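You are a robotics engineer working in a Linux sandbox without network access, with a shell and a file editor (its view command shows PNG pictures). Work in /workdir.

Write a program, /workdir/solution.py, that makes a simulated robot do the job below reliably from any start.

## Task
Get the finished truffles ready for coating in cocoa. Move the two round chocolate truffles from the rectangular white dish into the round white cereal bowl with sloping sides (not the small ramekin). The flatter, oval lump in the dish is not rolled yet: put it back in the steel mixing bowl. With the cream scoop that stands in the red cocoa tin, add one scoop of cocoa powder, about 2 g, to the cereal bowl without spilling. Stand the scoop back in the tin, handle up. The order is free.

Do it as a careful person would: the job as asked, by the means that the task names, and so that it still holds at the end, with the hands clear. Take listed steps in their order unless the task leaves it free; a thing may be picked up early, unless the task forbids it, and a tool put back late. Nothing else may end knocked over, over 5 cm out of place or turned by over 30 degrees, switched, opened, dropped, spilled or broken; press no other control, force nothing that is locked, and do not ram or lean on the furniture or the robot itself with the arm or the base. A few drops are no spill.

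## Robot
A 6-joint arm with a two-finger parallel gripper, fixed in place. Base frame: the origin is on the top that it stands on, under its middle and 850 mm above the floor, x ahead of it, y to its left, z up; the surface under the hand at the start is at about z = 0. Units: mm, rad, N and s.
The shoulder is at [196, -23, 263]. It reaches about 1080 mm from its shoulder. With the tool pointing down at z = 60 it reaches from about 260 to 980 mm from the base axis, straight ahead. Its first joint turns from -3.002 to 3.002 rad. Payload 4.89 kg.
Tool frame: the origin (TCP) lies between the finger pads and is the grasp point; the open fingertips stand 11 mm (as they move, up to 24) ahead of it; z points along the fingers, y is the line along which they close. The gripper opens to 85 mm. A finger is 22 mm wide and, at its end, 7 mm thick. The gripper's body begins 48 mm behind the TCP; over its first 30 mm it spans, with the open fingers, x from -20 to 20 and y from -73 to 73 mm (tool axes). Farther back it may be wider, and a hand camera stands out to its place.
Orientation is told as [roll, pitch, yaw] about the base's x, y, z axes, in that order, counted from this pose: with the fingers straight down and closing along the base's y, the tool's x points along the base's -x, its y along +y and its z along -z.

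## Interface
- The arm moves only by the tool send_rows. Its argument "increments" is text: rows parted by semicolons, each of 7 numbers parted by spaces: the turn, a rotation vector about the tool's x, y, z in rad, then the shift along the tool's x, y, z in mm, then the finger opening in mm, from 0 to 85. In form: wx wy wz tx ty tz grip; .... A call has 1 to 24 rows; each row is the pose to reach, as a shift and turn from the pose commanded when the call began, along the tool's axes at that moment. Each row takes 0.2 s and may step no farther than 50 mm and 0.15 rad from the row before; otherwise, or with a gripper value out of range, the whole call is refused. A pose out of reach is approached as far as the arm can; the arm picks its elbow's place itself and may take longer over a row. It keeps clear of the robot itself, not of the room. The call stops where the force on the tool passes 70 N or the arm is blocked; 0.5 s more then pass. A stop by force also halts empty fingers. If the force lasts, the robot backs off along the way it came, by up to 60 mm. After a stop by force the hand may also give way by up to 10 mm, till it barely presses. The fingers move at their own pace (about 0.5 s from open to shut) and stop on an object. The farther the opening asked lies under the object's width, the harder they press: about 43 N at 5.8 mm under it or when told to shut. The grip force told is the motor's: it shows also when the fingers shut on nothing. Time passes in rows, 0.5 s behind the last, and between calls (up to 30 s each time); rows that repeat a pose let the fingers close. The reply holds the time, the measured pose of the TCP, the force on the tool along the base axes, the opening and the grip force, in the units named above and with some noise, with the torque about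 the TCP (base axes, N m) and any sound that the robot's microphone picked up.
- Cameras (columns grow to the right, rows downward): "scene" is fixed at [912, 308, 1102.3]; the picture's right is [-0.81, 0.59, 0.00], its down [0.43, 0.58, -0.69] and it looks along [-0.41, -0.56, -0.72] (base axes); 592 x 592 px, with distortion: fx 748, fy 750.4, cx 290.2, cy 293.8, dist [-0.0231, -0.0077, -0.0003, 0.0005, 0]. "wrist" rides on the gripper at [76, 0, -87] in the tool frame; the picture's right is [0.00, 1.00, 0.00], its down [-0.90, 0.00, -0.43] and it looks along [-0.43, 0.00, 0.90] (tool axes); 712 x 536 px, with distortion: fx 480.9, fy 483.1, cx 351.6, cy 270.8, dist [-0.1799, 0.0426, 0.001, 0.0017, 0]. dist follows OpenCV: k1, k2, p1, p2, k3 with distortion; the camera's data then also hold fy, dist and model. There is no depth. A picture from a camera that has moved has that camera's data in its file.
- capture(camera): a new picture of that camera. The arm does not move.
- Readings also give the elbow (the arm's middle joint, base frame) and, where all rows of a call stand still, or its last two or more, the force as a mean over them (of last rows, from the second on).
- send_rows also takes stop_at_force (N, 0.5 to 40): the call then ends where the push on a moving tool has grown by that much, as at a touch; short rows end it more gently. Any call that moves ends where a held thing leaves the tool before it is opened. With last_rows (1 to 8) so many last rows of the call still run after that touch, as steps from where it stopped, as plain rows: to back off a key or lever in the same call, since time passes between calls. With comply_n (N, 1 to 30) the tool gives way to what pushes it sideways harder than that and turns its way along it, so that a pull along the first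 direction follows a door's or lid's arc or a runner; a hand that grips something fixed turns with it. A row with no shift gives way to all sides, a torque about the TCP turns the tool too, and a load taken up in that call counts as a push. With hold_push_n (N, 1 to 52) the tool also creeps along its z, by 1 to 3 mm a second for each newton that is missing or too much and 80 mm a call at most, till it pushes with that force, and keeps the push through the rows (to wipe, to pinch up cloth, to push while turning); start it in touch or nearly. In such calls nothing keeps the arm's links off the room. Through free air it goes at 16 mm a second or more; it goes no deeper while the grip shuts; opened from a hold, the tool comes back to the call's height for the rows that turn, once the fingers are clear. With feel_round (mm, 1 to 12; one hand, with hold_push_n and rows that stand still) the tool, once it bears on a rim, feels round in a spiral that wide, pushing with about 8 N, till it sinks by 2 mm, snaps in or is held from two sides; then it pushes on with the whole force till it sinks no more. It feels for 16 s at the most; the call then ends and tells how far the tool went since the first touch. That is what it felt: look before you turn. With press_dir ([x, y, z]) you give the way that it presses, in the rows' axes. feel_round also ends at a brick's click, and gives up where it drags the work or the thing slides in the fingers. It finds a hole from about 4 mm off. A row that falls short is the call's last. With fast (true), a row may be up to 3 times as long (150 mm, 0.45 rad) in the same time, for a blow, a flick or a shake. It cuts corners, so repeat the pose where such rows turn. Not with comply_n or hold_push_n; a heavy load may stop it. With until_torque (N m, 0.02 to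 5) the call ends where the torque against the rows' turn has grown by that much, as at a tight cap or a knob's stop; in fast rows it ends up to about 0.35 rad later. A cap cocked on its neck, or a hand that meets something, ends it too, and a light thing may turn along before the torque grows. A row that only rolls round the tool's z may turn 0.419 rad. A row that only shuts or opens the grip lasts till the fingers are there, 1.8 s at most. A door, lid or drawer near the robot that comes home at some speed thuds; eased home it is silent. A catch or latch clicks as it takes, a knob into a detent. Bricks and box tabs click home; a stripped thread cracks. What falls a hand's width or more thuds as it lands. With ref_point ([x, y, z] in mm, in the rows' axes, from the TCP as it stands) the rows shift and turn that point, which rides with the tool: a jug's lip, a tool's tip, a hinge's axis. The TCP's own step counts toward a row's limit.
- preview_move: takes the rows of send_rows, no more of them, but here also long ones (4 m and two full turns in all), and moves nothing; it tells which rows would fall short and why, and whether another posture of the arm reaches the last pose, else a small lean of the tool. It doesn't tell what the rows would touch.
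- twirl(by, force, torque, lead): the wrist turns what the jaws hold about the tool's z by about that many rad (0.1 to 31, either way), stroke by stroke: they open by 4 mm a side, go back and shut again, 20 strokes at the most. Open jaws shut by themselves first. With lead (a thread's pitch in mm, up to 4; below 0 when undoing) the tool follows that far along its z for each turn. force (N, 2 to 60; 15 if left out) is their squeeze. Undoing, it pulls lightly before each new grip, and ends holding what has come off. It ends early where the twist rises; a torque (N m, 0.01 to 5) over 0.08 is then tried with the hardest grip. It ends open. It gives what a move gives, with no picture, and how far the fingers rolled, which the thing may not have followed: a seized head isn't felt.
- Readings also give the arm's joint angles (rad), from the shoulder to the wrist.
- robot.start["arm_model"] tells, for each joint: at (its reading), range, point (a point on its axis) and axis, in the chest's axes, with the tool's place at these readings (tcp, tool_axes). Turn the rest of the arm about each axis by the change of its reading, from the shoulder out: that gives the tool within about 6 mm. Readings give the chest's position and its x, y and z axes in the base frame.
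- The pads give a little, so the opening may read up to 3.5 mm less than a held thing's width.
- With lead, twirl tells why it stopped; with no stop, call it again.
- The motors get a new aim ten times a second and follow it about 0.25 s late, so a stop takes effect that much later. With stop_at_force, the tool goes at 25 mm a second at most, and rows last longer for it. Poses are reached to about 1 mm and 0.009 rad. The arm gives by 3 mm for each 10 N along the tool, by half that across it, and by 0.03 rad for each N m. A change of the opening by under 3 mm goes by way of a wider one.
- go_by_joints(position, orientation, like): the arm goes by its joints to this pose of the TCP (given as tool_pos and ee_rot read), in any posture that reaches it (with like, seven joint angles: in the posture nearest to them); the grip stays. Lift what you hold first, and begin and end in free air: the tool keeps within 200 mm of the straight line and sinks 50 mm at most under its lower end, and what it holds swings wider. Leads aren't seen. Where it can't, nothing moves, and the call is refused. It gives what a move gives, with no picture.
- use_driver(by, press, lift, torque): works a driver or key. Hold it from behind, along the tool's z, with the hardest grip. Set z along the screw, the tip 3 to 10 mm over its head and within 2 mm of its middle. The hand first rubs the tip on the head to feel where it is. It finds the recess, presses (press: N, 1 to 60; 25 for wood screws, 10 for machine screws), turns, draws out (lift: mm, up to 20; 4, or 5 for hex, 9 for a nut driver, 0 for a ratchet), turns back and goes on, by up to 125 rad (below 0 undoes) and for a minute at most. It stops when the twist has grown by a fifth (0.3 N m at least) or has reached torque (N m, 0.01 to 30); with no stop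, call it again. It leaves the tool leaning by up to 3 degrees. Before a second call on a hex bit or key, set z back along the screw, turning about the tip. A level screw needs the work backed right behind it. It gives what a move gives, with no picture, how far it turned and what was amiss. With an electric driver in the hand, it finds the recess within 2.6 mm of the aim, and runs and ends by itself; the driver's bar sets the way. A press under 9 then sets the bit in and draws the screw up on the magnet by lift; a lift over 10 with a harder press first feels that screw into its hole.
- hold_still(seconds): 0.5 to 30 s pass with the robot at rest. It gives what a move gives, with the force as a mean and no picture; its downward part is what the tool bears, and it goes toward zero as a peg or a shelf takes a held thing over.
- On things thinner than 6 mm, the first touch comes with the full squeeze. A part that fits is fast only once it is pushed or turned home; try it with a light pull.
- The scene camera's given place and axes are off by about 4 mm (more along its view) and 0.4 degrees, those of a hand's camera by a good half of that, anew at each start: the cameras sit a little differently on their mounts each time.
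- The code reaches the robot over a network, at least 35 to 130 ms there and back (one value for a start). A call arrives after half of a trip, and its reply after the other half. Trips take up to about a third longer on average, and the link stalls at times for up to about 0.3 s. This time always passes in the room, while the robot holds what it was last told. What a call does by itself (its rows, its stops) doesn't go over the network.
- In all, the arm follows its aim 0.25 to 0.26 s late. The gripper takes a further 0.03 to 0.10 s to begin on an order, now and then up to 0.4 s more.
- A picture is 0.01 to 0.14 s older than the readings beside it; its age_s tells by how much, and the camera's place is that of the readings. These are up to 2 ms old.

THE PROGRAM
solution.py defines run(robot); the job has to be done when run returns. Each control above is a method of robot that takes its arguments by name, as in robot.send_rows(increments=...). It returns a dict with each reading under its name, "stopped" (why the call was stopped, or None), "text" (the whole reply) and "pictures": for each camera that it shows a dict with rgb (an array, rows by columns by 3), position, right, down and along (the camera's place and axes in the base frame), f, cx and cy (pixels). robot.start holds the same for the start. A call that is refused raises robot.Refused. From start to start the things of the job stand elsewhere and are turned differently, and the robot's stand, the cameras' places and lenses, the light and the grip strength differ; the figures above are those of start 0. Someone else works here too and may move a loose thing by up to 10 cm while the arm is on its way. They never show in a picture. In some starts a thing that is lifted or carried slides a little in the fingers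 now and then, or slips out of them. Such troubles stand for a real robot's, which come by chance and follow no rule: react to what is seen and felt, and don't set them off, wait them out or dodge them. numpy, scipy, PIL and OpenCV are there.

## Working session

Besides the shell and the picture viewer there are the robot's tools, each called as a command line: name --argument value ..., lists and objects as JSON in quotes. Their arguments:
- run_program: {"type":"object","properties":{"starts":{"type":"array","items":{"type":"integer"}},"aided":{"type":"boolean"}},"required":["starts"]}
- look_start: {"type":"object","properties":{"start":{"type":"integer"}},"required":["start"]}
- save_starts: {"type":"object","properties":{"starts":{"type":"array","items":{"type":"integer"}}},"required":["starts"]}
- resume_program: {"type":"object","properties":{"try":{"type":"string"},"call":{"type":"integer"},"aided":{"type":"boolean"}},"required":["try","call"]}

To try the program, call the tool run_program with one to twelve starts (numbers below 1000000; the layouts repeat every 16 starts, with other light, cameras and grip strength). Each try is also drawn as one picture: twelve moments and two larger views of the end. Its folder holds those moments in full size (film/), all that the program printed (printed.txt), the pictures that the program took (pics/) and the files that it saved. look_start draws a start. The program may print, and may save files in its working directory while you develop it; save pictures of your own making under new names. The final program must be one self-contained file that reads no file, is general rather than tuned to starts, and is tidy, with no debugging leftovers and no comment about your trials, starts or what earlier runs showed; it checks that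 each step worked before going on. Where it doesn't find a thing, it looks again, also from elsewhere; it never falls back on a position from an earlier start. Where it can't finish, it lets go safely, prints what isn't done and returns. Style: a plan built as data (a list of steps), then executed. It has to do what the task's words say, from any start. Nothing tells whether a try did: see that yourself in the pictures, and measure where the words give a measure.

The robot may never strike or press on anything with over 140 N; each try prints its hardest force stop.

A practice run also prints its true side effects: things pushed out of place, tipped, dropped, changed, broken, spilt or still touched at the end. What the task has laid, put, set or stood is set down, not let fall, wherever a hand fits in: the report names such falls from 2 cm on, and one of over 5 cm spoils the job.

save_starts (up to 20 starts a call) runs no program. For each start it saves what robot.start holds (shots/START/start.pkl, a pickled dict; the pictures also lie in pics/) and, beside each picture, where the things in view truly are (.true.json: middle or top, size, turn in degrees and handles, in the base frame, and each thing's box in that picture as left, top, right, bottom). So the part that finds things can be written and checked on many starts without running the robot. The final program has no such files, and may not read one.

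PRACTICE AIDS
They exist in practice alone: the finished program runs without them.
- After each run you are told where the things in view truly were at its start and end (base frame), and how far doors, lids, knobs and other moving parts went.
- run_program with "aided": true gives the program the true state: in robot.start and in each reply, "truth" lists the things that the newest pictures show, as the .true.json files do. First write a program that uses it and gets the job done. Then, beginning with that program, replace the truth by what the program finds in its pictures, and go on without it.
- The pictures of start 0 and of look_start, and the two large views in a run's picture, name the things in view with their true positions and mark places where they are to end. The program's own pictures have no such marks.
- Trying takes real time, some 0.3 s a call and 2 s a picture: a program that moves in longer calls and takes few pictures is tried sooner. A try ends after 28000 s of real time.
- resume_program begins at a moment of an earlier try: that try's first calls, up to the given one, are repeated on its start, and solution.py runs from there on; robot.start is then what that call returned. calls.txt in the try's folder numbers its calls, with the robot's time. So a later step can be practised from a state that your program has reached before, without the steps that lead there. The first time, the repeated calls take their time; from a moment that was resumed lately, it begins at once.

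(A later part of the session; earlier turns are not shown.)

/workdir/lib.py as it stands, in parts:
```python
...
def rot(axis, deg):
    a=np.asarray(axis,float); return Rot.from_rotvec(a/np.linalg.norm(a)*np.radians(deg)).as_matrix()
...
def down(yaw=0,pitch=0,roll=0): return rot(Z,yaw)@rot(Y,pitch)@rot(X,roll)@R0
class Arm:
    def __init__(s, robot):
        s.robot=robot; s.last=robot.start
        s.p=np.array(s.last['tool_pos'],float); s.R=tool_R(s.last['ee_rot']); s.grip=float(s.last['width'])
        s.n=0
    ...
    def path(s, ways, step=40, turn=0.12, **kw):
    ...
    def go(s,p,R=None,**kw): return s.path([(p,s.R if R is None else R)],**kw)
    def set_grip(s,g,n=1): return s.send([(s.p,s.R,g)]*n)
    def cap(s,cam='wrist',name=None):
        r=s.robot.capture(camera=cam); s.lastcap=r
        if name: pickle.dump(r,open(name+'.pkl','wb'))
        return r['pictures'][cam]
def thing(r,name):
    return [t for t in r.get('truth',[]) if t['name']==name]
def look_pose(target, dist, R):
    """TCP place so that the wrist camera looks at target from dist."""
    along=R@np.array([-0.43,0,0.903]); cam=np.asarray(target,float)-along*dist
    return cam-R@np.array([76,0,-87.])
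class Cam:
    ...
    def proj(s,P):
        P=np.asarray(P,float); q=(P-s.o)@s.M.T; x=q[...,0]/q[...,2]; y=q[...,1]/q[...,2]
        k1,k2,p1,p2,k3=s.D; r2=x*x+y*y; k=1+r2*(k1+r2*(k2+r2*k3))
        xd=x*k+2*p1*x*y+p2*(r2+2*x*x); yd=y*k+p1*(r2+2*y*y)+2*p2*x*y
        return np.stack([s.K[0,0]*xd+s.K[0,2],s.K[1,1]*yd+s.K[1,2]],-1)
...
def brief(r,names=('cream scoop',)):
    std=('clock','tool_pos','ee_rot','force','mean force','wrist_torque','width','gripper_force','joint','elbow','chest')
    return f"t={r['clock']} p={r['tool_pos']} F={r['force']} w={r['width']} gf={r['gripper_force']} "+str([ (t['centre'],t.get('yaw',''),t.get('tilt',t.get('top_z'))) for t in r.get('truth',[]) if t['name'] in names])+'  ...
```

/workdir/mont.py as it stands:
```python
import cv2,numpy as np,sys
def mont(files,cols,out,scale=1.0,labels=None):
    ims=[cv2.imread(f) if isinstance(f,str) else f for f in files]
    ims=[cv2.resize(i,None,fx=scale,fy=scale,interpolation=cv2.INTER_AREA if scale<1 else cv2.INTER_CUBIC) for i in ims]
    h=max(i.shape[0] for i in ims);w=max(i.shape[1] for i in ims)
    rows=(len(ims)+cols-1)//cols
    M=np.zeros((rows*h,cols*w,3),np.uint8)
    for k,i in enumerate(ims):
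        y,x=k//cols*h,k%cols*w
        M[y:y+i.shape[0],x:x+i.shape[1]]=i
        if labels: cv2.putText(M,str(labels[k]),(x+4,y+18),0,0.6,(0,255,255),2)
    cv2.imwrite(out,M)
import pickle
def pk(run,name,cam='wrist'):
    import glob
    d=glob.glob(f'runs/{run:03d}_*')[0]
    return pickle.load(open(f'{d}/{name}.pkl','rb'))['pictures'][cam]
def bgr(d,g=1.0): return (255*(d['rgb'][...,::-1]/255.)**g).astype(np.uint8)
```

resume_program --try "005_start0" --call 15 --aided true

```text
start 0: the program ran to its end; ended at 56 s after 32 calls; force stops 0; side effects: cocoa scoop is still touched; picture: runs/006_start0/film.png
truly, at the start (base frame, mm): chocolate truffle middle [688.0, -537.0, 20.0]; cereal bowl middle [636.0, -379.0, 34.0], turned 5.0 degrees; chocolate truffle middle [683.0, -587.0, 21.0]; truffle mix lump middle [633.0, -636.0, 16.0]; steel mixing bowl middle [248.0, -574.0, 55.0], turned 81.0 degrees; cream scoop middle [507.0, -150.0, 96.0], turned 180.0 degrees; red cocoa tin middle [530.0, -150.0, 74.0], turned -90.0 degrees; chocolate truffle mix middle [246.0, -572.0, 17.0]; food processor bowl middle [333.0, -261.0, 73.0], turned -155.0 degrees; wooden spatula middle [367.0, -249.0, 85.0], turned 10.0 degrees
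truly, at the end (base frame, mm): chocolate truffle middle [688.0, -537.0, 20.0]; cereal bowl middle [636.0, -379.0, 34.0], turned 5.0 degrees; chocolate truffle middle [683.0, -587.0, 21.0]; truffle mix lump middle [633.0, -636.0, 16.0]; steel mixing bowl middle [248.0, -574.0, 55.0], turned 81.0 degrees; cream scoop middle [629.0, -401.0, 201.0], turned -125.0 degrees; red cocoa tin middle [530.0, -150.0, 74.0], turned -90.0 degrees; white ceramic dish middle [637.0, -624.0, 26.0], turned -91.0 degrees; wooden spatula middle [367.0, -249.0, 85.0], turned 10.0 degrees; food processor bowl middle [333.0, -261.0, 73.0], turned -155.0 degrees
would fall short: row 2 (row 2: joint 3 at its end (1 is at the shoulder); short by 1035.0 mm and 0.0 rad; no clear posture reaches the last pose from here)
t=31.5 p=[665.5, -339.9, 220.3] F=[0.1, 0.1, -0.9] w=38.2 gf=43.1 [([648.0, -366.0, 148.0], 55.0, 110)]
t=34.8 p=[678.8, -318.2, 210.7] F=[-0.2, 0.7, 0.5] w=38.2 gf=42.5 [([654.0, -355.0, 145.0], 55.0, 121)]
t=38.1 p=[692.0, -299.5, 195.7] F=[-0.9, -0.7, -0.5] w=38.2 gf=42.7 [([662.0, -345.0, 138.0], 56.0, 130)]
t=41.3 p=[703.9, -283.4, 175.4] F=[-0.4, -0.2, -0.5] w=38.2 gf=42.8 [([668.0, -336.0, 129.0], 55.0, 141)]
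t=44.5 p=[713.2, -270.6, 154.4] F=[0.3, -0.4, -0.2] w=38.2 gf=43.0 [([673.0, -329.0, 119.0], 55.0, 150)]
t=47.8 p=[719.1, -260.1, 135.4] F=[-0.5, 0.0, 0.3] w=38.2 gf=42.6 [([677.0, -322.0, 110.0], 56.0, 158)]
```

```bash
cd /workdir; python3 -c "
from mont import *
from lib import *
n=['p0','p1','p2','p3','p4','p5','e0','e1']
o=[cv2.resize(bgr(pk(5,'l'),0.8)[70:310,235:475],(300,300))]+[cv2.resize(bgr(pk(6,k),0.8)[70:310,235:475],(300,300)) for k in n]
n=['l']+n
for k in ['ps0','ps2','ps3','ps4','ps5','e2']:
    d=pk(6,k,'scene');c=Cam(d);u,v=c.proj([636,-379,50]).astype(int)
    o.append(cv2.resize(bgr(d)[v-55:v+45,u-50:u+50],(300,300),interpolation=cv2.INTER_CUBIC));n.append(k)
mont(o,5,'v/a.png',1,n)
"
```

```text
(no output)
```

View /workdir/v/a.png

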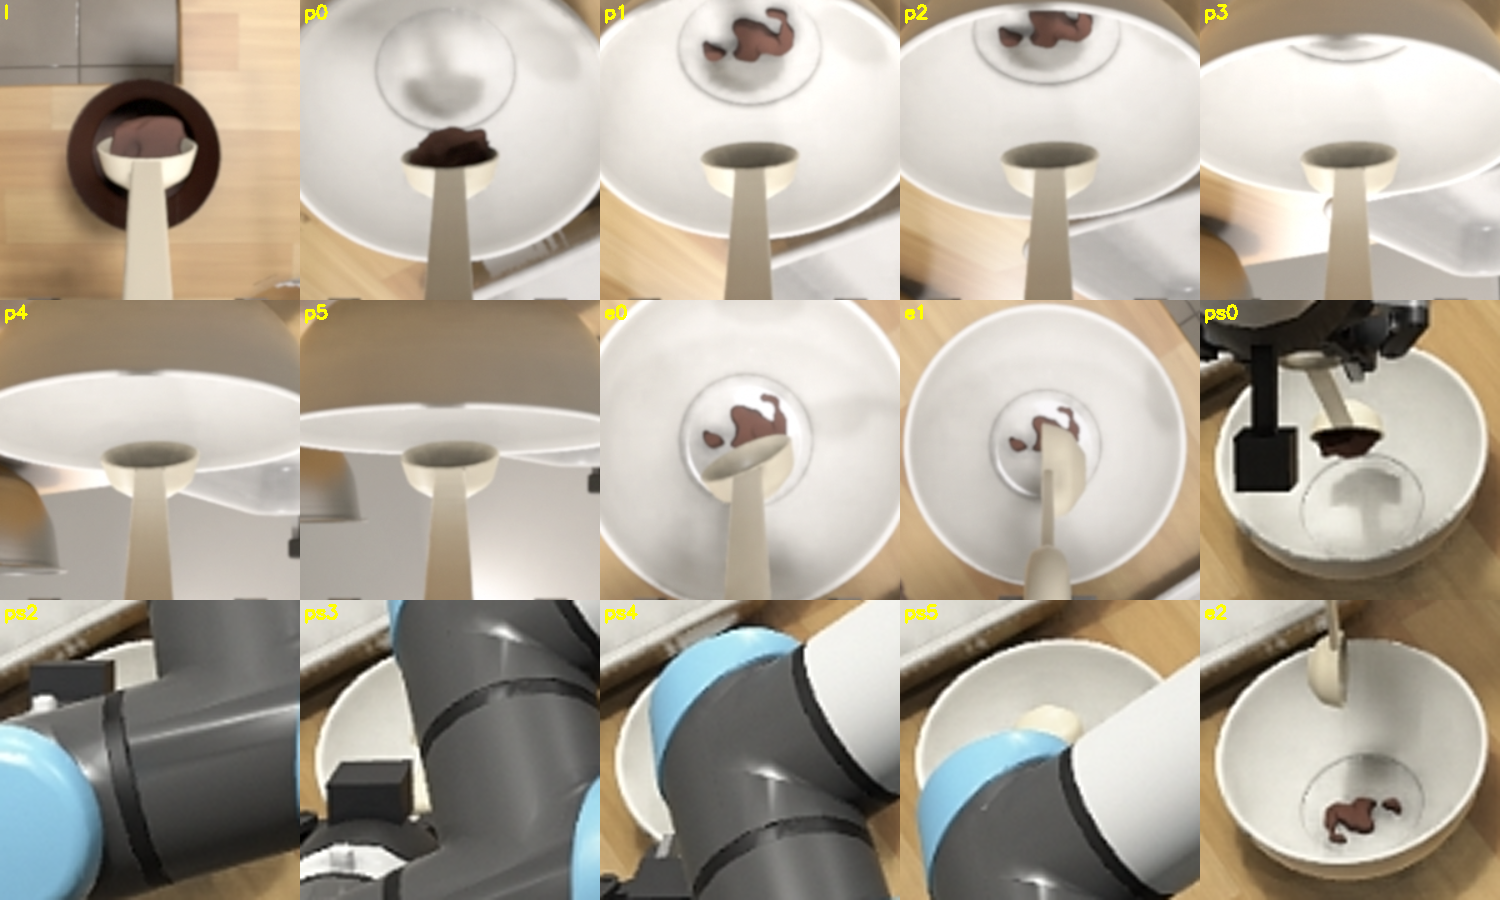

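```bash
cd /workdir
cat > exp4.py <<'E'
def run(robot):
    a=Arm(robot); ty=thing(robot.start,'red cocoa tin')[0]['centre'][1]
    a.go([a.p[0],a.p[1],380])
    R=rot(Y,-15)@down(-90); u=-R[:,2]
    ring=np.array([491.5,ty,171.5])
    a.path([([470,ty,380],R,40),(ring+80*u,R,40)])
    a.go(ring+9*u); a.set_grip(40,2); a.cap('wrist','g0')
    r=a.set_grip(0,1); r=a.set_grip(0,2); print(brief(r)); a.cap('wrist','g1')
    r=a.go(a.p+[0,0,170],step=8); a.set_grip(0,2); a.cap('wrist','l');a.cap('scene','ls'); print(brief(r))
    cup=np.array([537,ty,26+170.]); off=a.p-cup; R1=a.R
    def pose(c,head,tilt):
        Q=rot(Z,head)@rot(Y,tilt-75); return (np.array(c,float)+Q@off,Q@R1)
    a.path([pose(cup,0,t) for t in (70,65,60)])
    c2=np.array([690,ty-60,196.]);H=70
    a.path([pose(cup+(c2-cup)*f,H*f,60) for f in np.linspace(0,1,18)[1:]]); a.set_grip(0,1); a.cap('wrist','m')
    c2[2]=50; a.path([pose(c2,H,75)],step=20); a.set_grip(0,1); a.cap('wrist','n')
    r=a.path([pose(c2,H,t) for t in np.linspace(75,135,14)[1:]]); r=a.set_grip(0,4); a.cap('wrist','p'); print(brief(r))
    r=a.path([pose(c2+[0,0,40],H,75)]);a.set_grip(0,2);a.cap('wrist','e0');a.cap('scene','e1'); print(brief(r))
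E
cat lib.py exp4.py > solution.py
```

```text
(no output)
```

run_program --starts '[0,3]' --aided true

```text
start 0: the program ran to its end; ended at 32 s after 26 calls; force stops 0; side effects: cocoa scoop is still touched; something was spilt; picture: runs/007_start0/film.png
truly, at the start (base frame, mm): chocolate truffle middle [688.0, -537.0, 20.0]; cereal bowl middle [636.0, -379.0, 34.0], turned 5.0 degrees; chocolate truffle middle [683.0, -587.0, 21.0]; truffle mix lump middle [633.0, -636.0, 16.0]; steel mixing bowl middle [248.0, -574.0, 55.0], turned 81.0 degrees; cream scoop middle [507.0, -150.0, 96.0], turned 180.0 degrees; red cocoa tin middle [530.0, -150.0, 74.0], turned -90.0 degrees; chocolate truffle mix middle [246.0, -572.0, 17.0]; food processor bowl middle [333.0, -261.0, 73.0], turned -155.0 degrees; wooden spatula middle [367.0, -249.0, 85.0], turned 10.0 degrees
truly, at the end (base frame, mm): chocolate truffle middle [688.0, -537.0, 20.0]; cereal bowl middle [636.0, -379.0, 34.0], turned 5.0 degrees; chocolate truffle middle [683.0, -587.0, 21.0]; truffle mix lump middle [633.0, -636.0, 16.0]; steel mixing bowl middle [248.0, -574.0, 55.0], turned 81.0 degrees; cream scoop middle [679.0, -239.0, 159.0], turned -110.0 degrees; red cocoa tin middle [530.0, -150.0, 74.0], turned -90.0 degrees; wooden spatula middle [367.0, -249.0, 85.0], turned 10.0 degrees; food processor bowl middle [333.0, -261.0, 73.0], turned -155.0 degrees; white ceramic dish middle [637.0, -624.0, 26.0], turned -91.0 degrees
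t=8.8 p=[491.1, -149.1, 180.1] F=[0.1, -0.2, 0.7] w=8.3 gf=42.9 [([509.0, -150.0, 96.0], 180.0, 75)]
t=13.9 p=[488.4, -150.8, 350.4] F=[-0.3, 0.1, 0.0] w=8.3 gf=43.2 [([506.0, -152.0, 267.0], 180.0, 75)]
t=28.3 p=[727.0, -106.3, 169.2] F=[-0.3, 0.1, -1.3] w=8.3 gf=42.7 [([706.0, -167.0, 112.0], 71.0, 135)]
t=30.7 p=[672.4, -255.3, 243.1] F=[-0.8, -0.8, 0.4] w=8.3 gf=42.8 [([679.0, -239.0, 159.0], -110.0, 75)]

start 3: the program crashed; ended at 0 s after 1 calls; force stops 0; side effects: none; picture: runs/007_start3/film.png
truly, at the start (base frame, mm): chocolate truffle middle [688.0, -538.0, 20.0]; cereal bowl middle [684.0, -234.0, 34.0], turned -177.0 degrees; chocolate truffle middle [683.0, -588.0, 21.0]; truffle mix lump middle [633.0, -636.0, 16.0]; steel mixing bowl middle [342.0, -577.0, 55.0], turned 94.0 degrees; cream scoop middle [507.0, -150.0, 96.0], turned 180.0 degrees; red cocoa tin middle [530.0, -150.0, 74.0], turned -90.0 degrees; wooden spatula middle [366.0, -249.0, 85.0], turned 10.0 degrees; sponge middle [330.0, 0.0, 16.0]; food processor bowl middle [333.0, -261.0, 73.0], turned -155.0 degrees; teaspoon middle [190.0, 0.0, 7.0], turned -75.0 degrees
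truly, at the end (base frame, mm): chocolate truffle middle [688.0, -538.0, 20.0]; cereal bowl middle [684.0, -234.0, 34.0], turned -177.0 degrees; chocolate truffle middle [683.0, -588.0, 21.0]; truffle mix lump middle [633.0, -636.0, 16.0]; steel mixing bowl middle [342.0, -577.0, 55.0], turned 94.0 degrees; cream scoop middle [507.0, -150.0, 96.0], turned 180.0 degrees; red cocoa tin middle [530.0, -150.0, 74.0], turned -90.0 degrees; wooden spatula middle [366.0, -249.0, 85.0], turned 10.0 degrees; sponge middle [330.0, 0.0, 16.0]; food processor bowl middle [333.0, -261.0, 73.0], turned -155.0 degrees; teaspoon middle [190.0, 0.0, 7.0], turned -75.0 degrees
Traceback (most recent call last):
  File "solution.py", line 103, in run
    a.go([a.p[0],a.p[1],380])
    ~~~~^^^^^^^^^^^^^^^^^^^^^
  File "solution.py", line 42, in go
    def go(s,p,R=None,**kw): return s.path([(p,s.R if R is None else R)],**kw)
                                    ~~~~~~^^^^^^^^^^^^^^^^^^^^^^^^^^^^^^^^^^^^
  File "solution.py", line 39, in path
    r=s.send(poses[i:i+24],**kw)
  File "solution.py", line 21, in send
    s.last=s.robot.send_rows(increments='; '.join(rows), **kw)
           ~~~~~~~~~~~~~~~~~^^^^^^^^^^^^^^^^^^^^^^^^^^^^^^^^^^
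Refused: 85.3 is not a number from 0 to 85
```

```bash
cd /workdir; sed -i "s/s.grip=float(s.last\['width'\])/s.grip=min(85.,float(s.last['width']))/" lib.py; python3 -c "
from mont import *
from lib import *
n=['g0','g1','l','m','n','p','e0']
o=[bgr(pk(7,k),0.9)[100:536,235:475] for k in n]
mont(o,7,'v/a.png',0.92,n)
mont([bgr(pk(7,k),0.9)[130:260,290:420] for k in ['l','m','n','e0']],4,'v/b.png',2.97)
mont(['v/a.png','v/b.png'],1,'v/a.png')
"; cat runs/007_start0/calls.txt | tr '\n' ';'
```

```text
1 0.8 s send_rows;2 5.0 s send_rows;3 5.9 s send_rows;4 6.8 s send_rows;5 6.9 s capture;6 7.9 s send_rows;7 8.8 s send_rows;8 8.9 s capture;9 13.9 s send_rows;10 14.8 s send_rows;11 14.9 s capture;12 14.9 s capture;13 16.1 s send_rows;14 20.1 s send_rows;15 20.8 s send_rows;16 20.9 s capture;17 22.9 s send_rows;18 23.6 s send_rows;19 23.6 s capture;20 26.8 s send_rows;21 28.3 s send_rows;22 28.3 s capture;23 30.7 s send_rows;24 31.6 s send_rows;25 31.7 s capture;26 31.8 s capture;Traceback (most recent call last):
  File "<string>", line 5, in <module>
    o=[bgr(pk(7,k),0.9)[100:536,235:475] for k in n]
           ~~^^^^^
  File "/workdir/mont.py", line 17, in pk
    return pickle.load(open(f'{d}/{name}.pkl','rb'))['pictures'][cam]
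                       ~~~~^^^^^^^^^^^^^^^^^^^^^^^^
FileNotFoundError: [Errno 2] No such file or directory: 'runs/007_start3/g0.pkl'
```

View /workdir/v/a.png

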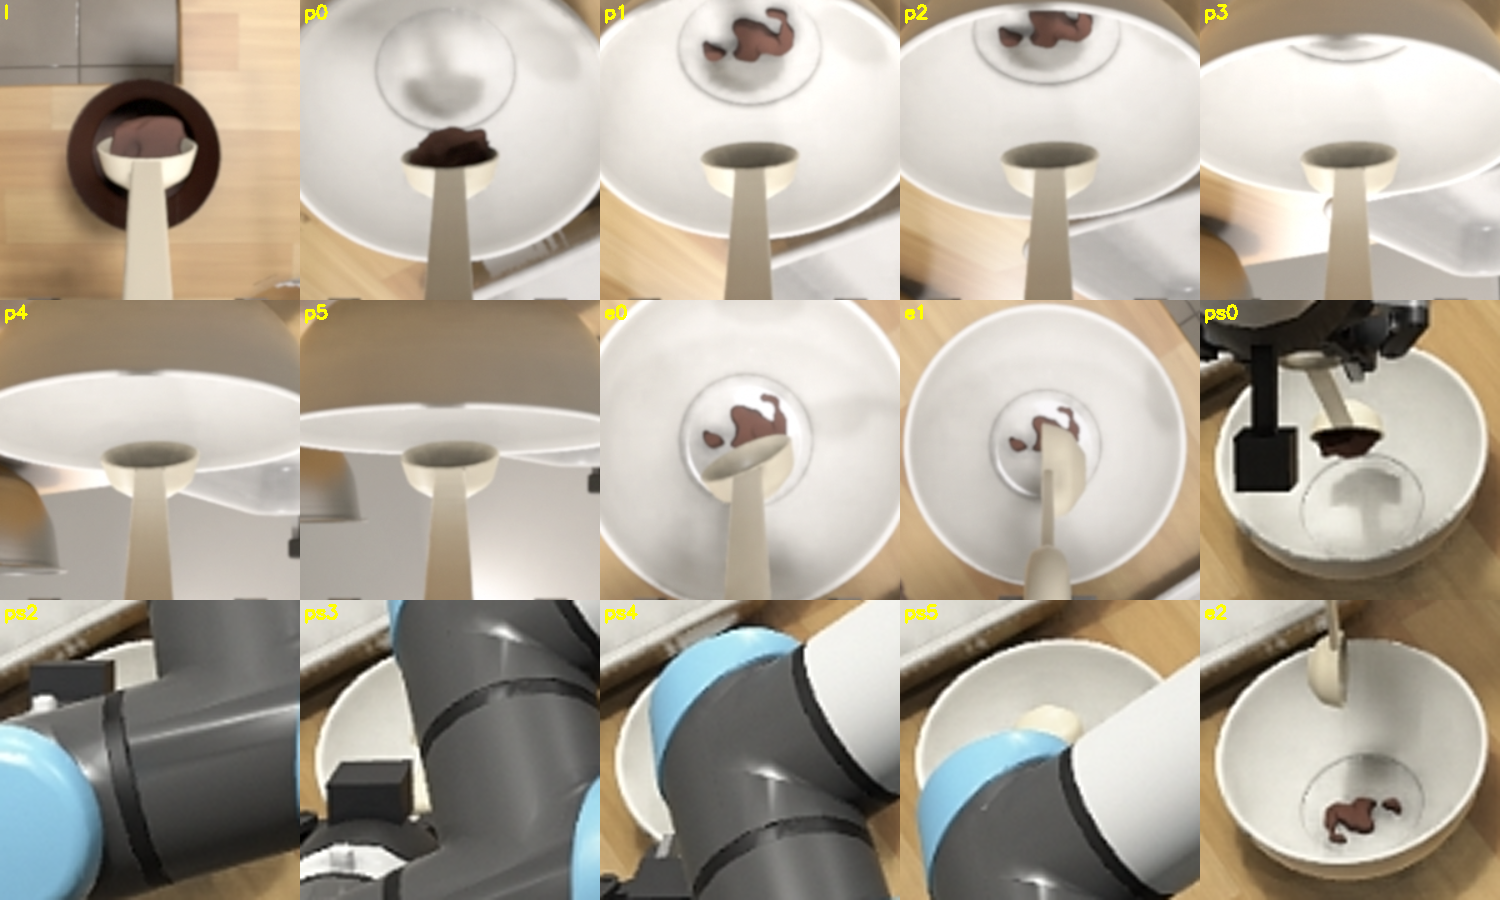

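```bash
cd /workdir; rm v/a.png; python3 - <<'E'
s=open('mont.py').read()
s=s.replace("d=glob.glob(f'runs/{run:03d}_*')[0]","d=sorted(glob.glob(f'runs/{run:03d}_*'))[0] if isinstance(run,int) else 'runs/'+run")
open('mont.py','w').write(s)
E
python3 -c "
from mont import *
from lib import *
n=['g0','g1','l','m','n','p','e0']
o=[bgr(pk(7,k),0.9)[100:536,235:475] for k in n]
mont(o,7,'v/c.png',0.92,n)
mont([bgr(pk(7,k),0.9)[130:260,290:420] for k in ['l','m','n','e0']],4,'v/b.png',2.97)
mont(['v/c.png','v/b.png'],1,'v/a.png')
"
```

```text
(no output)
```

View /workdir/v/a.png

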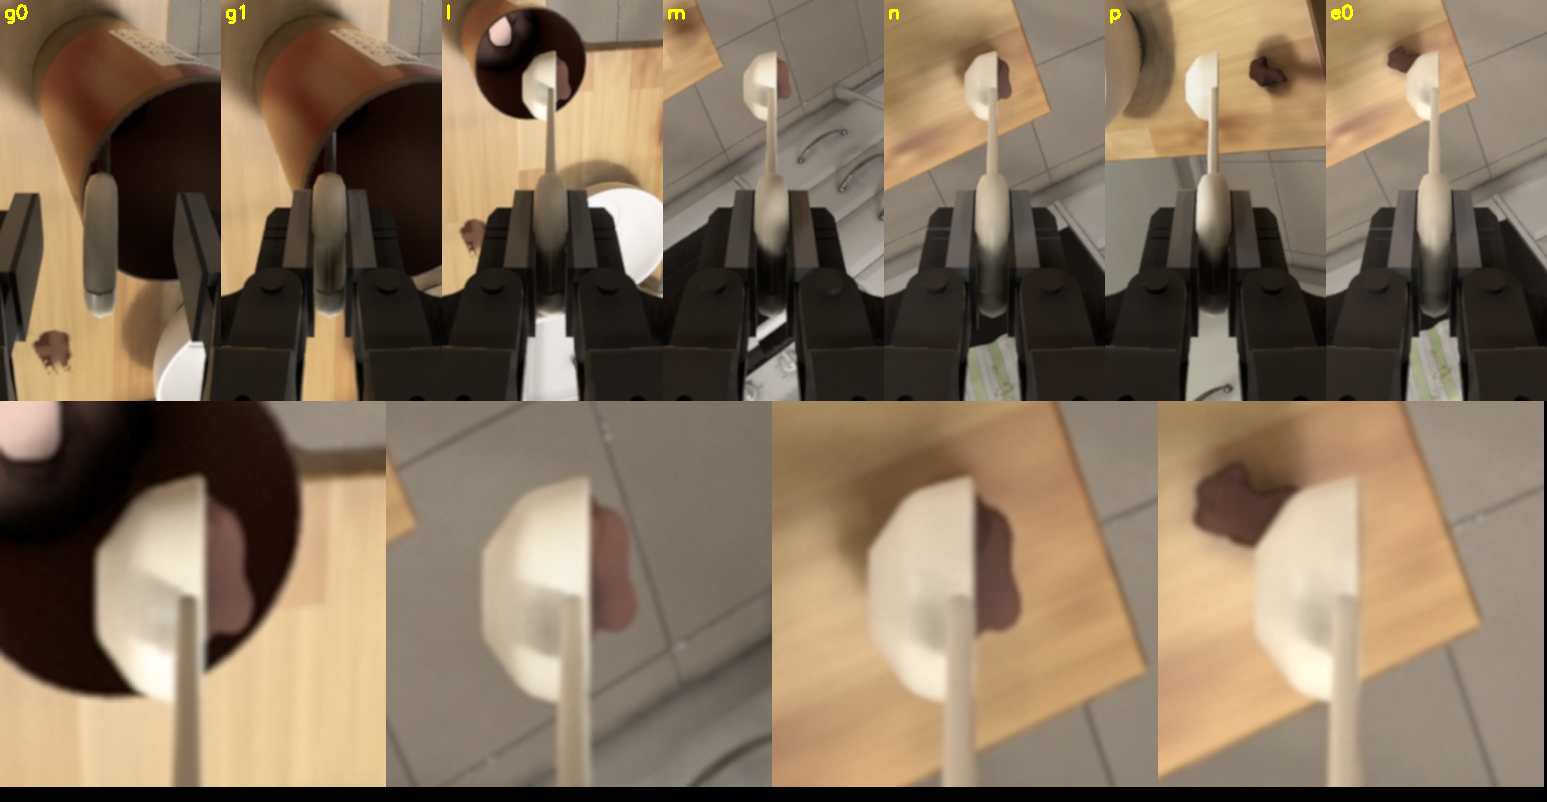

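```bash
cd /workdir
cat > exp5.py <<'E'
import time
def run(robot):
    a=Arm(robot); a.grip=0; ty=-150
    R1=rot(Y,-15)@down(-90); u=-R1[:,2]
    off=np.array([491.5,ty,171.5])+9*u-np.array([537,ty,26.])
    def pose(c,head,tilt):
        Q=rot(Z,head)@rot(Y,tilt-75); return (np.array(c,float)+Q@off,Q@R1)
    c2=np.array([690,ty-60,120.]);H=70
    a.path([pose(c2,H,75)]+[pose(c2,H,t) for t in np.linspace(75,40,10)]); a.set_grip(0,4)
    t=time.time()
    for k in range(6):
        r=robot.hold_still(seconds=30); print(r['mean force'],r['wrist_torque'],round(time.time()-t,1))
    T=[];F=[]
    for k in range(100):
        r=robot.hold_still(seconds=0.5); T.append(r['wrist_torque']);F.append(r['mean force'])
    print(r['clock'],round(time.time()-t,1),np.mean(T,0),np.std(T,0),np.mean(F,0),np.std(F,0))
    a.cap('wrist','w')
E
cat lib.py exp5.py > solution.py
```

```text
(no output)
```

resume_program --try "007_start0" --call 18

```text
start 0: the program ran to its end; ended at 316 s after 109 calls; force stops 0; side effects: cocoa scoop is still touched; picture: runs/008_start0/film.png
truly, at the start (base frame, mm): chocolate truffle middle [688.0, -537.0, 20.0]; cereal bowl middle [636.0, -379.0, 34.0], turned 5.0 degrees; chocolate truffle middle [683.0, -587.0, 21.0]; truffle mix lump middle [633.0, -636.0, 16.0]; steel mixing bowl middle [248.0, -574.0, 55.0], turned 81.0 degrees; cream scoop middle [507.0, -150.0, 96.0], turned 180.0 degrees; red cocoa tin middle [530.0, -150.0, 74.0], turned -90.0 degrees; chocolate truffle mix middle [246.0, -572.0, 17.0]; food processor bowl middle [333.0, -261.0, 73.0], turned -155.0 degrees; wooden spatula middle [367.0, -249.0, 85.0], turned 10.0 degrees
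truly, at the end (base frame, mm): chocolate truffle middle [688.0, -537.0, 20.0]; cereal bowl middle [636.0, -379.0, 34.0], turned 5.0 degrees; chocolate truffle middle [683.0, -587.0, 21.0]; truffle mix lump middle [633.0, -636.0, 16.0]; steel mixing bowl middle [248.0, -574.0, 55.0], turned 81.0 degrees; cream scoop middle [669.0, -272.0, 161.0], turned -110.0 degrees; red cocoa tin middle [530.0, -150.0, 74.0], turned -90.0 degrees; wooden spatula middle [367.0, -249.0, 85.0], turned 10.0 degrees; white ceramic dish middle [637.0, -624.0, 26.0], turned -91.0 degrees; food processor bowl middle [333.0, -261.0, 73.0], turned -155.0 degrees
[-0.01, 0.0, -0.16] [0.0, 0.02, -0.01] 50.9
[-0.01, 0.04, -0.12] [0.0, -0.01, 0.0] 105.2
[0.03, 0.01, -0.17] [-0.02, 0.01, -0.01] 149.0
[-0.02, 0.03, -0.15] [0.0, -0.02, 0.03] 204.0
[0.03, -0.05, -0.13] [0.02, 0.0, 0.01] 266.1
[0.0, 0.02, -0.13] [-0.01, 0.0, 0.01] 310.1
316.1 514.8 [-0.0089  0.0024 -0.0044] [0.01875607 0.01755677 0.02150907] [-0.0027 -0.0251 -0.151 ] [0.15973638 0.15034291 0.14595547]
```

```bash
cd /workdir
cat > exp6.py <<'E'
N=('chocolate truffle','truffle mix lump')
def shape(r): return [(t['centre'],t['corners'],t['top_z']) for t in r['truth'] if t['name'] in N]
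def run(robot):
    a=Arm(robot); ty=thing(robot.start,'red cocoa tin')[0]['centre'][1]
    a.go([a.p[0],a.p[1],330])
    R=down(-90); p=np.array([660,ty-440,20.])
    a.go(look_pose(p,330,R)*[1,1,0]+[0,0,330],R); a.go(look_pose(p,260,R)); a.set_grip(85,1); a.cap('wrist','d0')
    tr=sorted(thing(a.lastcap,N[0]),key=lambda t:-t['centre'][1]); lump=thing(a.lastcap,N[1])[0]
    bowl=np.array(thing(robot.start,'cereal bowl')[0]['centre']); steel=np.array(thing(robot.start,'steel mixing bowl')[0]['centre'])
    print(shape(a.lastcap))
    for k,(t,gs,dst) in enumerate([(tr[0],[36,33,30,27],bowl+[0,18,0]),(tr[1],[28],bowl+[0,-18,0]),(lump,[33,30,27,24],steel)]):
        c=np.array(t['centre'])
        a.path([([c[0],c[1],150],R,48),([c[0],c[1],60],R,48)]); a.go([c[0],c[1],28],step=15); a.set_grip(48,1); a.cap('wrist',f'a{k}')
        for g in gs: r=a.set_grip(g,2); print(g,brief(r,()))
        a.cap('wrist',f'b{k}'); print(shape(a.lastcap))
        r=a.go([c[0],c[1],170],step=25); print(brief(r,())); a.cap('wrist',f'c{k}'); print(shape(a.lastcap))
        a.go([dst[0],dst[1],170]); r=a.go([dst[0],dst[1],70]); 
        r=a.go([dst[0],dst[1],25],step=5,stop_at_force=3); print(brief(r,())); a.cap('wrist',f'e{k}'); print(shape(a.lastcap))
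        r=a.set_grip(42,2); print(brief(r,())); a.go([dst[0],dst[1],170],step=25); a.set_grip(48,1); a.cap('wrist',f'f{k}'); print(shape(a.lastcap))
E
cat lib.py exp6.py > solution.py
```

```text
(no output)
```

run_program --starts '[0,1,5]' --aided true

```text
start 0: the program ran to its end; ended at 63 s after 59 calls; force stops 0; side effects: none; picture: runs/009_start0/film.png
truly, at the start (base frame, mm): chocolate truffle middle [688.0, -537.0, 20.0]; cereal bowl middle [636.0, -379.0, 34.0], turned 5.0 degrees; chocolate truffle middle [683.0, -587.0, 21.0]; truffle mix lump middle [633.0, -636.0, 16.0]; steel mixing bowl middle [248.0, -574.0, 55.0], turned 81.0 degrees; cream scoop middle [507.0, -150.0, 96.0], turned 180.0 degrees; red cocoa tin middle [530.0, -150.0, 74.0], turned -90.0 degrees; chocolate truffle mix middle [246.0, -572.0, 17.0]; food processor bowl middle [333.0, -261.0, 73.0], turned -155.0 degrees; wooden spatula middle [367.0, -249.0, 85.0], turned 10.0 degrees
truly, at the end (base frame, mm): chocolate truffle middle [638.0, -358.0, 23.0]; cereal bowl middle [635.0, -374.0, 34.0], turned 2.0 degrees; chocolate truffle middle [636.0, -393.0, 24.0]; truffle mix lump middle [249.0, -568.0, 40.0]; steel mixing bowl middle [248.0, -574.0, 55.0], turned 80.0 degrees; cream scoop middle [507.0, -150.0, 96.0], turned 180.0 degrees; red cocoa tin middle [530.0, -150.0, 74.0], turned -90.0 degrees; chocolate truffle mix middle [246.0, -572.0, 16.0]; food processor bowl middle [333.0, -261.0, 73.0], turned -155.0 degrees; wooden spatula middle [367.0, -249.0, 85.0], turned 10.0 degrees; white ceramic dish middle [637.0, -624.0, 26.0], turned -91.0 degrees
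30.0, -378.0, 22.0], [623.0, -402.0, 23.0], [642.0, -408.0, 26.0]], 40.0), ([633.0, -636.0, 16.0], [[648.0, -647.0, 16.0], [641.0, -616.0, 17.0], [617.0, -624.0, 16.0], [630.0, -655.0, 19.0]], 28.0)]
33 t=48.8 p=[633.5, -635.7, 29.2] F=[-0.1, 0.1, -0.1] w=32.8 gf=0.1 []
30 t=50.0 p=[633.4, -635.7, 29.2] F=[-0.2, -0.5, 0.7] w=28.7 gf=0.7 []
27 t=51.1 p=[633.5, -635.7, 29.3] F=[0.6, 0.7, 0.1] w=25.9 gf=1.3 []
24 t=52.2 p=[633.3, -635.8, 29.1] F=[-0.4, 0.3, 2.0] w=23.7 gf=1.2 []
[([638.0, -358.0, 23.0], [[651.0, -347.0, 19.0], [628.0, -344.0, 21.0], [624.0, -369.0, 26.0], [647.0, -372.0, 25.0]], 39.0), ([636.0, -393.0, 24.0], [[649.0, -383.0, 24.0], [630.0, -378.0, 22.0], [623.0, -402.0, 23.0], [642.0, -408.0, 26.0]], 40.0), ([634.0, -637.0, 16.0], [[643.0, -654.0, 17.0], [644.0, -616.0, 16.0], [627.0, -617.0, 17.0], [625.0, -652.0, 17.0]], 29.0)]
t=54.1 p=[632.6, -634.9, 168.9] F=[-0.2, 0.2, -0.3] w=23.7 gf=1.3 []
[([638.0, -358.0, 23.0], [[651.0, -347.0, 19.0], [628.0, -344.0, 21.0], [624.0, -369.0, 26.0], [647.0, -372.0, 25.0]], 39.0), ([636.0, -393.0, 24.0], [[649.0, -383.0, 24.0], [630.0, -378.0, 22.0], [623.0, -402.0, 23.0], [642.0, -408.0, 26.0]], 40.0), ([633.0, -636.0, 155.0], [[642.0, -653.0, 157.0], [643.0, -615.0, 156.0], [626.0, -617.0, 157.0], [628.0, -656.0, 158.0]], 168.0)]
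STOPPED stopped in row 5: the force on the tool changed by as much as was asked; the commanded pose now lies on the row's line, as far along as the tool got
t=59.4 p=[247.9, -572.4, 53.3] F=[-0.1, 0.7, 1.2] w=23.7 gf=1.0 []stopped in row 5: the force on the tool changed by as much as was asked; the commanded pose now lies on the row's line, as far along as the tool got
[([638.0, -358.0, 23.0], [[651.0, -347.0, 19.0], [628.0, -344.0, 21.0], [624.0, -369.0, 26.0], [647.0, -372.0, 25.0]], 39.0), ([636.0, -393.0, 24.0], [[649.0, -383.0, 24.0], [630.0, -378.0, 22.0], [623.0, -402.0, 23.0], [642.0, -408.0, 26.0]], 40.0), ([249.0, -574.0, 40.0], [[258.0, -591.0, 42.0], [259.0, -553.0, 41.0], [242.0, -554.0, 42.0], [244.0, -594.0, 43.0]], 53.0)]
t=60.6 p=[247.9, -572.4, 53.5] F=[0.7, -0.3, -0.2] w=42.5 gf=0.0 []
[([638.0, -358.0, 23.0], [[651.0, -347.0, 19.0], [628.0, -344.0, 21.0], [624.0, -369.0, 26.0], [647.0, -372.0, 25.0]], 39.0), ([636.0, -393.0, 24.0], [[649.0, -383.0, 24.0], [630.0, -378.0, 22.0], [623.0, -402.0, 23.0], [642.0, -408.0, 26.0]], 40.0), ([249.0, -568.0, 40.0], [[259.0, -583.0, 48.0], [259.0, -550.0, 30.0], [236.0, -556.0, 36.0], [242.0, -583.0, 47.0]], 55.0)]

start 1: the program ran to its end; ended at 72 s after 59 calls; force stops 0; side effects: none; picture: runs/009_start1/film.png
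truly, at the start (base frame, mm): chocolate truffle middle [688.0, -537.0, 20.0]; cereal bowl middle [686.0, -288.0, 34.0], turned -8.0 degrees; chocolate truffle middle [683.0, -587.0, 21.0]; truffle mix lump middle [633.0, -636.0, 16.0]; steel mixing bowl middle [280.0, -658.0, 55.0], turned 179.0 degrees; cream scoop middle [507.0, -150.0, 96.0], turned 180.0 degrees; red cocoa tin middle [530.0, -150.0, 74.0], turned -90.0 degrees; wooden spatula middle [367.0, -249.0, 85.0], turned 10.0 degrees; food processor bowl middle [333.0, -261.0, 73.0], turned -155.0 degrees; sponge middle [330.0, 0.0, 16.0]
truly, at the end (base frame, mm): chocolate truffle middle [687.0, -271.0, 23.0]; cereal bowl middle [686.0, -287.0, 34.0], turned -8.0 degrees; chocolate truffle middle [686.0, -307.0, 24.0]; truffle mix lump middle [292.0, -660.0, 38.0]; steel mixing bowl middle [280.0, -658.0, 55.0], turned 179.0 degrees; cream scoop middle [507.0, -150.0, 96.0], turned 180.0 degrees; red cocoa tin middle [530.0, -150.0, 74.0], turned -90.0 degrees; chocolate truffle mix middle [278.0, -661.0, 16.0]; white ceramic dish middle [637.0, -624.0, 26.0], turned -91.0 degrees; food processor bowl middle [333.0, -261.0, 73.0], turned -155.0 degrees; wooden spatula middle [367.0, -249.0, 85.0], turned 10.0 degrees
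], [696.0, -293.0, 25.0], [674.0, -296.0, 18.0], [677.0, -320.0, 22.0]], 39.0), ([633.0, -636.0, 16.0], [[648.0, -647.0, 16.0], [641.0, -616.0, 17.0], [617.0, -624.0, 16.0], [630.0, -655.0, 19.0]], 28.0)]
33 t=55.0 p=[633.3, -636.1, 28.2] F=[0.9, -0.2, 1.3] w=33.5 gf=0.5 []
30 t=56.2 p=[633.3, -636.2, 28.4] F=[0.6, 0.6, 4.0] w=30.4 gf=0.7 []
27 t=57.5 p=[633.3, -636.2, 28.6] F=[-0.6, 0.0, 3.2] w=27.3 gf=2.4 []
24 t=58.7 p=[633.1, -636.2, 28.8] F=[0.2, 1.0, 3.2] w=24.7 gf=2.4 []
[([687.0, -271.0, 23.0], [[698.0, -283.0, 25.0], [700.0, -259.0, 19.0], [676.0, -258.0, 21.0], [675.0, -282.0, 27.0]], 40.0), ([686.0, -307.0, 24.0], [[696.0, -320.0, 24.0], [696.0, -293.0, 25.0], [674.0, -296.0, 18.0], [677.0, -320.0, 22.0]], 39.0), ([634.0, -636.0, 16.0], [[643.0, -654.0, 18.0], [644.0, -616.0, 16.0], [626.0, -618.0, 17.0], [624.0, -652.0, 17.0]], 29.0)]
t=60.7 p=[633.5, -635.8, 170.6] F=[0.2, -1.0, -0.3] w=24.7 gf=0.7 []
[([687.0, -271.0, 23.0], [[698.0, -283.0, 25.0], [700.0, -259.0, 19.0], [676.0, -258.0, 21.0], [675.0, -282.0, 27.0]], 40.0), ([686.0, -307.0, 24.0], [[696.0, -320.0, 24.0], [696.0, -293.0, 25.0], [674.0, -296.0, 18.0], [677.0, -320.0, 22.0]], 39.0), ([634.0, -636.0, 158.0], [[643.0, -654.0, 159.0], [644.0, -616.0, 158.0], [627.0, -617.0, 159.0], [625.0, -651.0, 158.0]], 170.0)]
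STOPPED stopped in row 6: the force on the tool changed by as much as was asked; the commanded pose now lies on the row's line, as far along as the tool got
t=67.9 p=[279.9, -660.0, 50.2] F=[0.5, 0.9, 1.6] w=24.7 gf=1.2 []stopped in row 6: the force on the tool changed by as much as was asked; the commanded pose now lies on the row's line, as far along as the tool got
[([687.0, -271.0, 23.0], [[698.0, -283.0, 25.0], [700.0, -259.0, 19.0], [676.0, -258.0, 21.0], [675.0, -282.0, 27.0]], 40.0), ([686.0, -307.0, 24.0], [[696.0, -320.0, 24.0], [696.0, -293.0, 25.0], [674.0, -296.0, 18.0], [677.0, -320.0, 22.0]], 39.0), ([281.0, -660.0, 39.0], [[290.0, -678.0, 39.0], [291.0, -640.0, 41.0], [277.0, -637.0, 35.0], [271.0, -676.0, 39.0]], 52.0)]
t=69.3 p=[279.7, -659.1, 50.1] F=[0.5, 0.7, -0.1] w=42.5 gf=0.0 []
[([687.0, -271.0, 23.0], [[698.0, -283.0, 25.0], [700.0, -259.0, 19.0], [676.0, -258.0, 21.0], [675.0, -282.0, 27.0]], 40.0), ([686.0, -307.0, 24.0], [[696.0, -320.0, 24.0], [696.0, -293.0, 25.0], [674.0, -296.0, 18.0], [677.0, -320.0, 22.0]], 39.0), ([292.0, -660.0, 38.0], [[299.0, -638.0, 36.0], [285.0, -637.0, 39.0], [287.0, -677.0, 40.0], [298.0, -681.0, 37.0]], 53.0)]

start 5: the program ran to its end; ended at 68 s after 59 calls; force stops 0; side effects: none; picture: runs/009_start5/film.png
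truly, at the start (base frame, mm): chocolate truffle middle [688.0, -437.0, 20.0]; cereal bowl middle [647.0, -232.0, 34.0], turned 53.0 degrees; chocolate truffle middle [683.0, -487.0, 21.0]; truffle mix lump middle [633.0, -536.0, 16.0]; steel mixing bowl middle [304.0, -524.0, 55.0], turned 94.0 degrees; cream scoop middle [507.0, -50.0, 96.0], turned 180.0 degrees; red cocoa tin middle [530.0, -50.0, 74.0], turned -90.0 degrees; wooden spatula middle [367.0, -149.0, 85.0], turned 10.0 degrees; food processor bowl middle [333.0, -161.0, 73.0], turned -155.0 degrees; chocolate truffle mix middle [301.0, -522.0, 17.0]; white ceramic dish middle [637.0, -524.0, 26.0], turned -91.0 degrees
truly, at the end (base frame, mm): chocolate truffle middle [647.0, -208.0, 23.0]; cereal bowl middle [646.0, -225.0, 34.0], turned 53.0 degrees; chocolate truffle middle [646.0, -249.0, 24.0]; truffle mix lump middle [305.0, -532.0, 38.0]; steel mixing bowl middle [304.0, -524.0, 55.0], turned 94.0 degrees; cream scoop middle [507.0, -50.0, 96.0], turned 180.0 degrees; red cocoa tin middle [530.0, -50.0, 74.0], turned -90.0 degrees; chocolate truffle mix middle [301.0, -523.0, 16.0]; white ceramic dish middle [637.0, -524.0, 26.0], turned -91.0 degrees; food processor bowl middle [333.0, -161.0, 73.0], turned -155.0 degrees; wooden spatula middle [367.0, -149.0, 85.0], turned 10.0 degrees
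656.0, -236.0, 25.0], [636.0, -237.0, 23.0], [637.0, -263.0, 23.0]], 40.0), ([633.0, -536.0, 16.0], [[648.0, -547.0, 16.0], [641.0, -516.0, 17.0], [617.0, -524.0, 16.0], [630.0, -555.0, 19.0]], 28.0)]
33 t=51.6 p=[633.1, -536.4, 28.2] F=[0.3, -0.6, 0.8] w=32.8 gf=0.1 []
30 t=52.9 p=[633.1, -536.4, 28.5] F=[-0.1, -0.2, 1.0] w=30.0 gf=1.1 []
27 t=54.1 p=[633.0, -536.4, 28.6] F=[-0.4, 0.1, 2.6] w=26.4 gf=1.3 []
24 t=55.2 p=[633.0, -536.5, 28.8] F=[-0.4, -0.3, 2.6] w=23.6 gf=2.8 []
[([647.0, -208.0, 23.0], [[658.0, -220.0, 25.0], [659.0, -196.0, 19.0], [636.0, -196.0, 21.0], [635.0, -219.0, 27.0]], 40.0), ([646.0, -249.0, 24.0], [[657.0, -262.0, 25.0], [656.0, -236.0, 25.0], [636.0, -237.0, 23.0], [637.0, -263.0, 23.0]], 40.0), ([634.0, -537.0, 16.0], [[643.0, -554.0, 18.0], [644.0, -516.0, 16.0], [626.0, -517.0, 17.0], [624.0, -552.0, 17.0]], 29.0)]
t=57.2 p=[633.0, -536.0, 170.4] F=[0.3, -0.5, -0.4] w=23.6 gf=0.6 []
[([647.0, -208.0, 23.0], [[658.0, -220.0, 25.0], [659.0, -196.0, 19.0], [636.0, -196.0, 21.0], [635.0, -219.0, 27.0]], 40.0), ([646.0, -249.0, 24.0], [[657.0, -262.0, 25.0], [656.0, -236.0, 25.0], [636.0, -237.0, 23.0], [637.0, -263.0, 23.0]], 40.0), ([634.0, -536.0, 157.0], [[643.0, -554.0, 159.0], [644.0, -516.0, 157.0], [626.0, -517.0, 158.0], [629.0, -557.0, 159.0]], 170.0)]
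STOPPED stopped in row 5: the force on the tool changed by as much as was asked; the commanded pose now lies on the row's line, as far along as the tool got
t=64.2 p=[305.3, -525.7, 53.1] F=[0.1, 0.4, 0.7] w=23.6 gf=1.4 []stopped in row 5: the force on the tool changed by as much as was asked; the commanded pose now lies on the row's line, as far along as the tool got
[([647.0, -208.0, 23.0], [[658.0, -220.0, 25.0], [659.0, -196.0, 19.0], [636.0, -196.0, 21.0], [635.0, -219.0, 27.0]], 40.0), ([646.0, -249.0, 24.0], [[657.0, -262.0, 25.0], [656.0, -236.0, 25.0], [636.0, -237.0, 23.0], [637.0, -263.0, 23.0]], 40.0), ([306.0, -526.0, 40.0], [[315.0, -544.0, 42.0], [316.0, -506.0, 41.0], [298.0, -507.0, 42.0], [301.0, -546.0, 43.0]], 53.0)]
t=65.6 p=[305.3, -525.7, 53.2] F=[-0.6, 0.5, 1.4] w=42.2 gf=0.0 []
[([647.0, -208.0, 23.0], [[658.0, -220.0, 25.0], [659.0, -196.0, 19.0], [636.0, -196.0, 21.0], [635.0, -219.0, 27.0]], 40.0), ([646.0, -249.0, 24.0], [[657.0, -262.0, 25.0], [656.0, -236.0, 25.0], [636.0, -237.0, 23.0], [637.0, -263.0, 23.0]], 40.0), ([305.0, -532.0, 38.0], [[315.0, -548.0, 33.0], [313.0, -514.0, 49.0], [300.0, -509.0, 43.0], [296.0, -548.0, 36.0]], 54.0)]
```

```bash
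cd /workdir; ls -ld --time-style=full-iso runs/009*
```

```text
drwxr-xr-x 4 agent agent 4096 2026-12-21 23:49:11.297046780 +0000 runs/009_start0
drwxr-xr-x 4 agent agent 4096 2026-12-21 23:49:44.421047922 +0000 runs/009_start1
drwxr-xr-x 4 agent agent 4096 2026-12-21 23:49:23.733047209 +0000 runs/009_start5
```

```bash
cd /workdir; grep -v '^\[(' runs/009_start0/printed.txt | cut -c1-110 | head -18; python3 -c "
from mont import *
n=['a0','b0','e0','f0','b1','f1','b2','f2']
o=[bgr(pk(9,k),0.8)[180:536,170:540] for k in n]
mont(o,4,'v/a.png',1.0,n)
"
```

```text
36 t=12.5 p=[688.2, -536.9, 29.1] F=[-0.5, -0.8, -0.9] w=35.6 gf=0.0 []
33 t=13.4 p=[688.2, -536.9, 29.1] F=[-0.1, -0.3, -0.3] w=32.9 gf=0.1 []
30 t=14.4 p=[688.2, -536.9, 29.2] F=[-0.7, 0.3, -0.2] w=30.4 gf=1.2 []
27 t=15.5 p=[688.2, -536.9, 29.2] F=[-0.4, -0.4, 0.0] w=25.5 gf=1.5 []
t=17.4 p=[688.0, -536.4, 170.5] F=[0.7, -0.1, 0.3] w=25.5 gf=0.7 []
STOPPED stopped in row 9: the force on the tool changed by as much as was asked; the commanded pose now lies o
t=22.6 p=[636.6, -362.0, 32.0] F=[-0.5, -0.1, 1.2] w=25.5 gf=1.3 []stopped in row 9: the force on the tool cha
t=23.9 p=[636.5, -362.2, 32.1] F=[0.5, -0.3, 0.2] w=42.3 gf=0.0 []
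28 t=32.5 p=[682.8, -585.5, 28.6] F=[0.9, 0.2, 1.5] w=28.2 gf=1.3 []
t=34.3 p=[685.1, -586.8, 170.4] F=[-0.8, -0.2, 0.5] w=27.6 gf=0.1 []
STOPPED stopped in row 8: the force on the tool changed by as much as was asked; the commanded pose now lies o
t=39.4 p=[635.4, -396.9, 39.3] F=[0.0, 0.1, 0.6] w=27.6 gf=0.5 []stopped in row 8: the force on the tool chang
t=40.6 p=[635.5, -396.8, 39.7] F=[0.7, -0.3, 1.0] w=41.5 gf=0.0 []
33 t=48.8 p=[633.5, -635.7, 29.2] F=[-0.1, 0.1, -0.1] w=32.8 gf=0.1 []
30 t=50.0 p=[633.4, -635.7, 29.2] F=[-0.2, -0.5, 0.7] w=28.7 gf=0.7 []
27 t=51.1 p=[633.5, -635.7, 29.3] F=[0.6, 0.7, 0.1] w=25.9 gf=1.3 []
24 t=52.2 p=[633.3, -635.8, 29.1] F=[-0.4, 0.3, 2.0] w=23.7 gf=1.2 []
t=54.1 p=[632.6, -634.9, 168.9] F=[-0.2, 0.2, -0.3] w=23.7 gf=1.3 []
```

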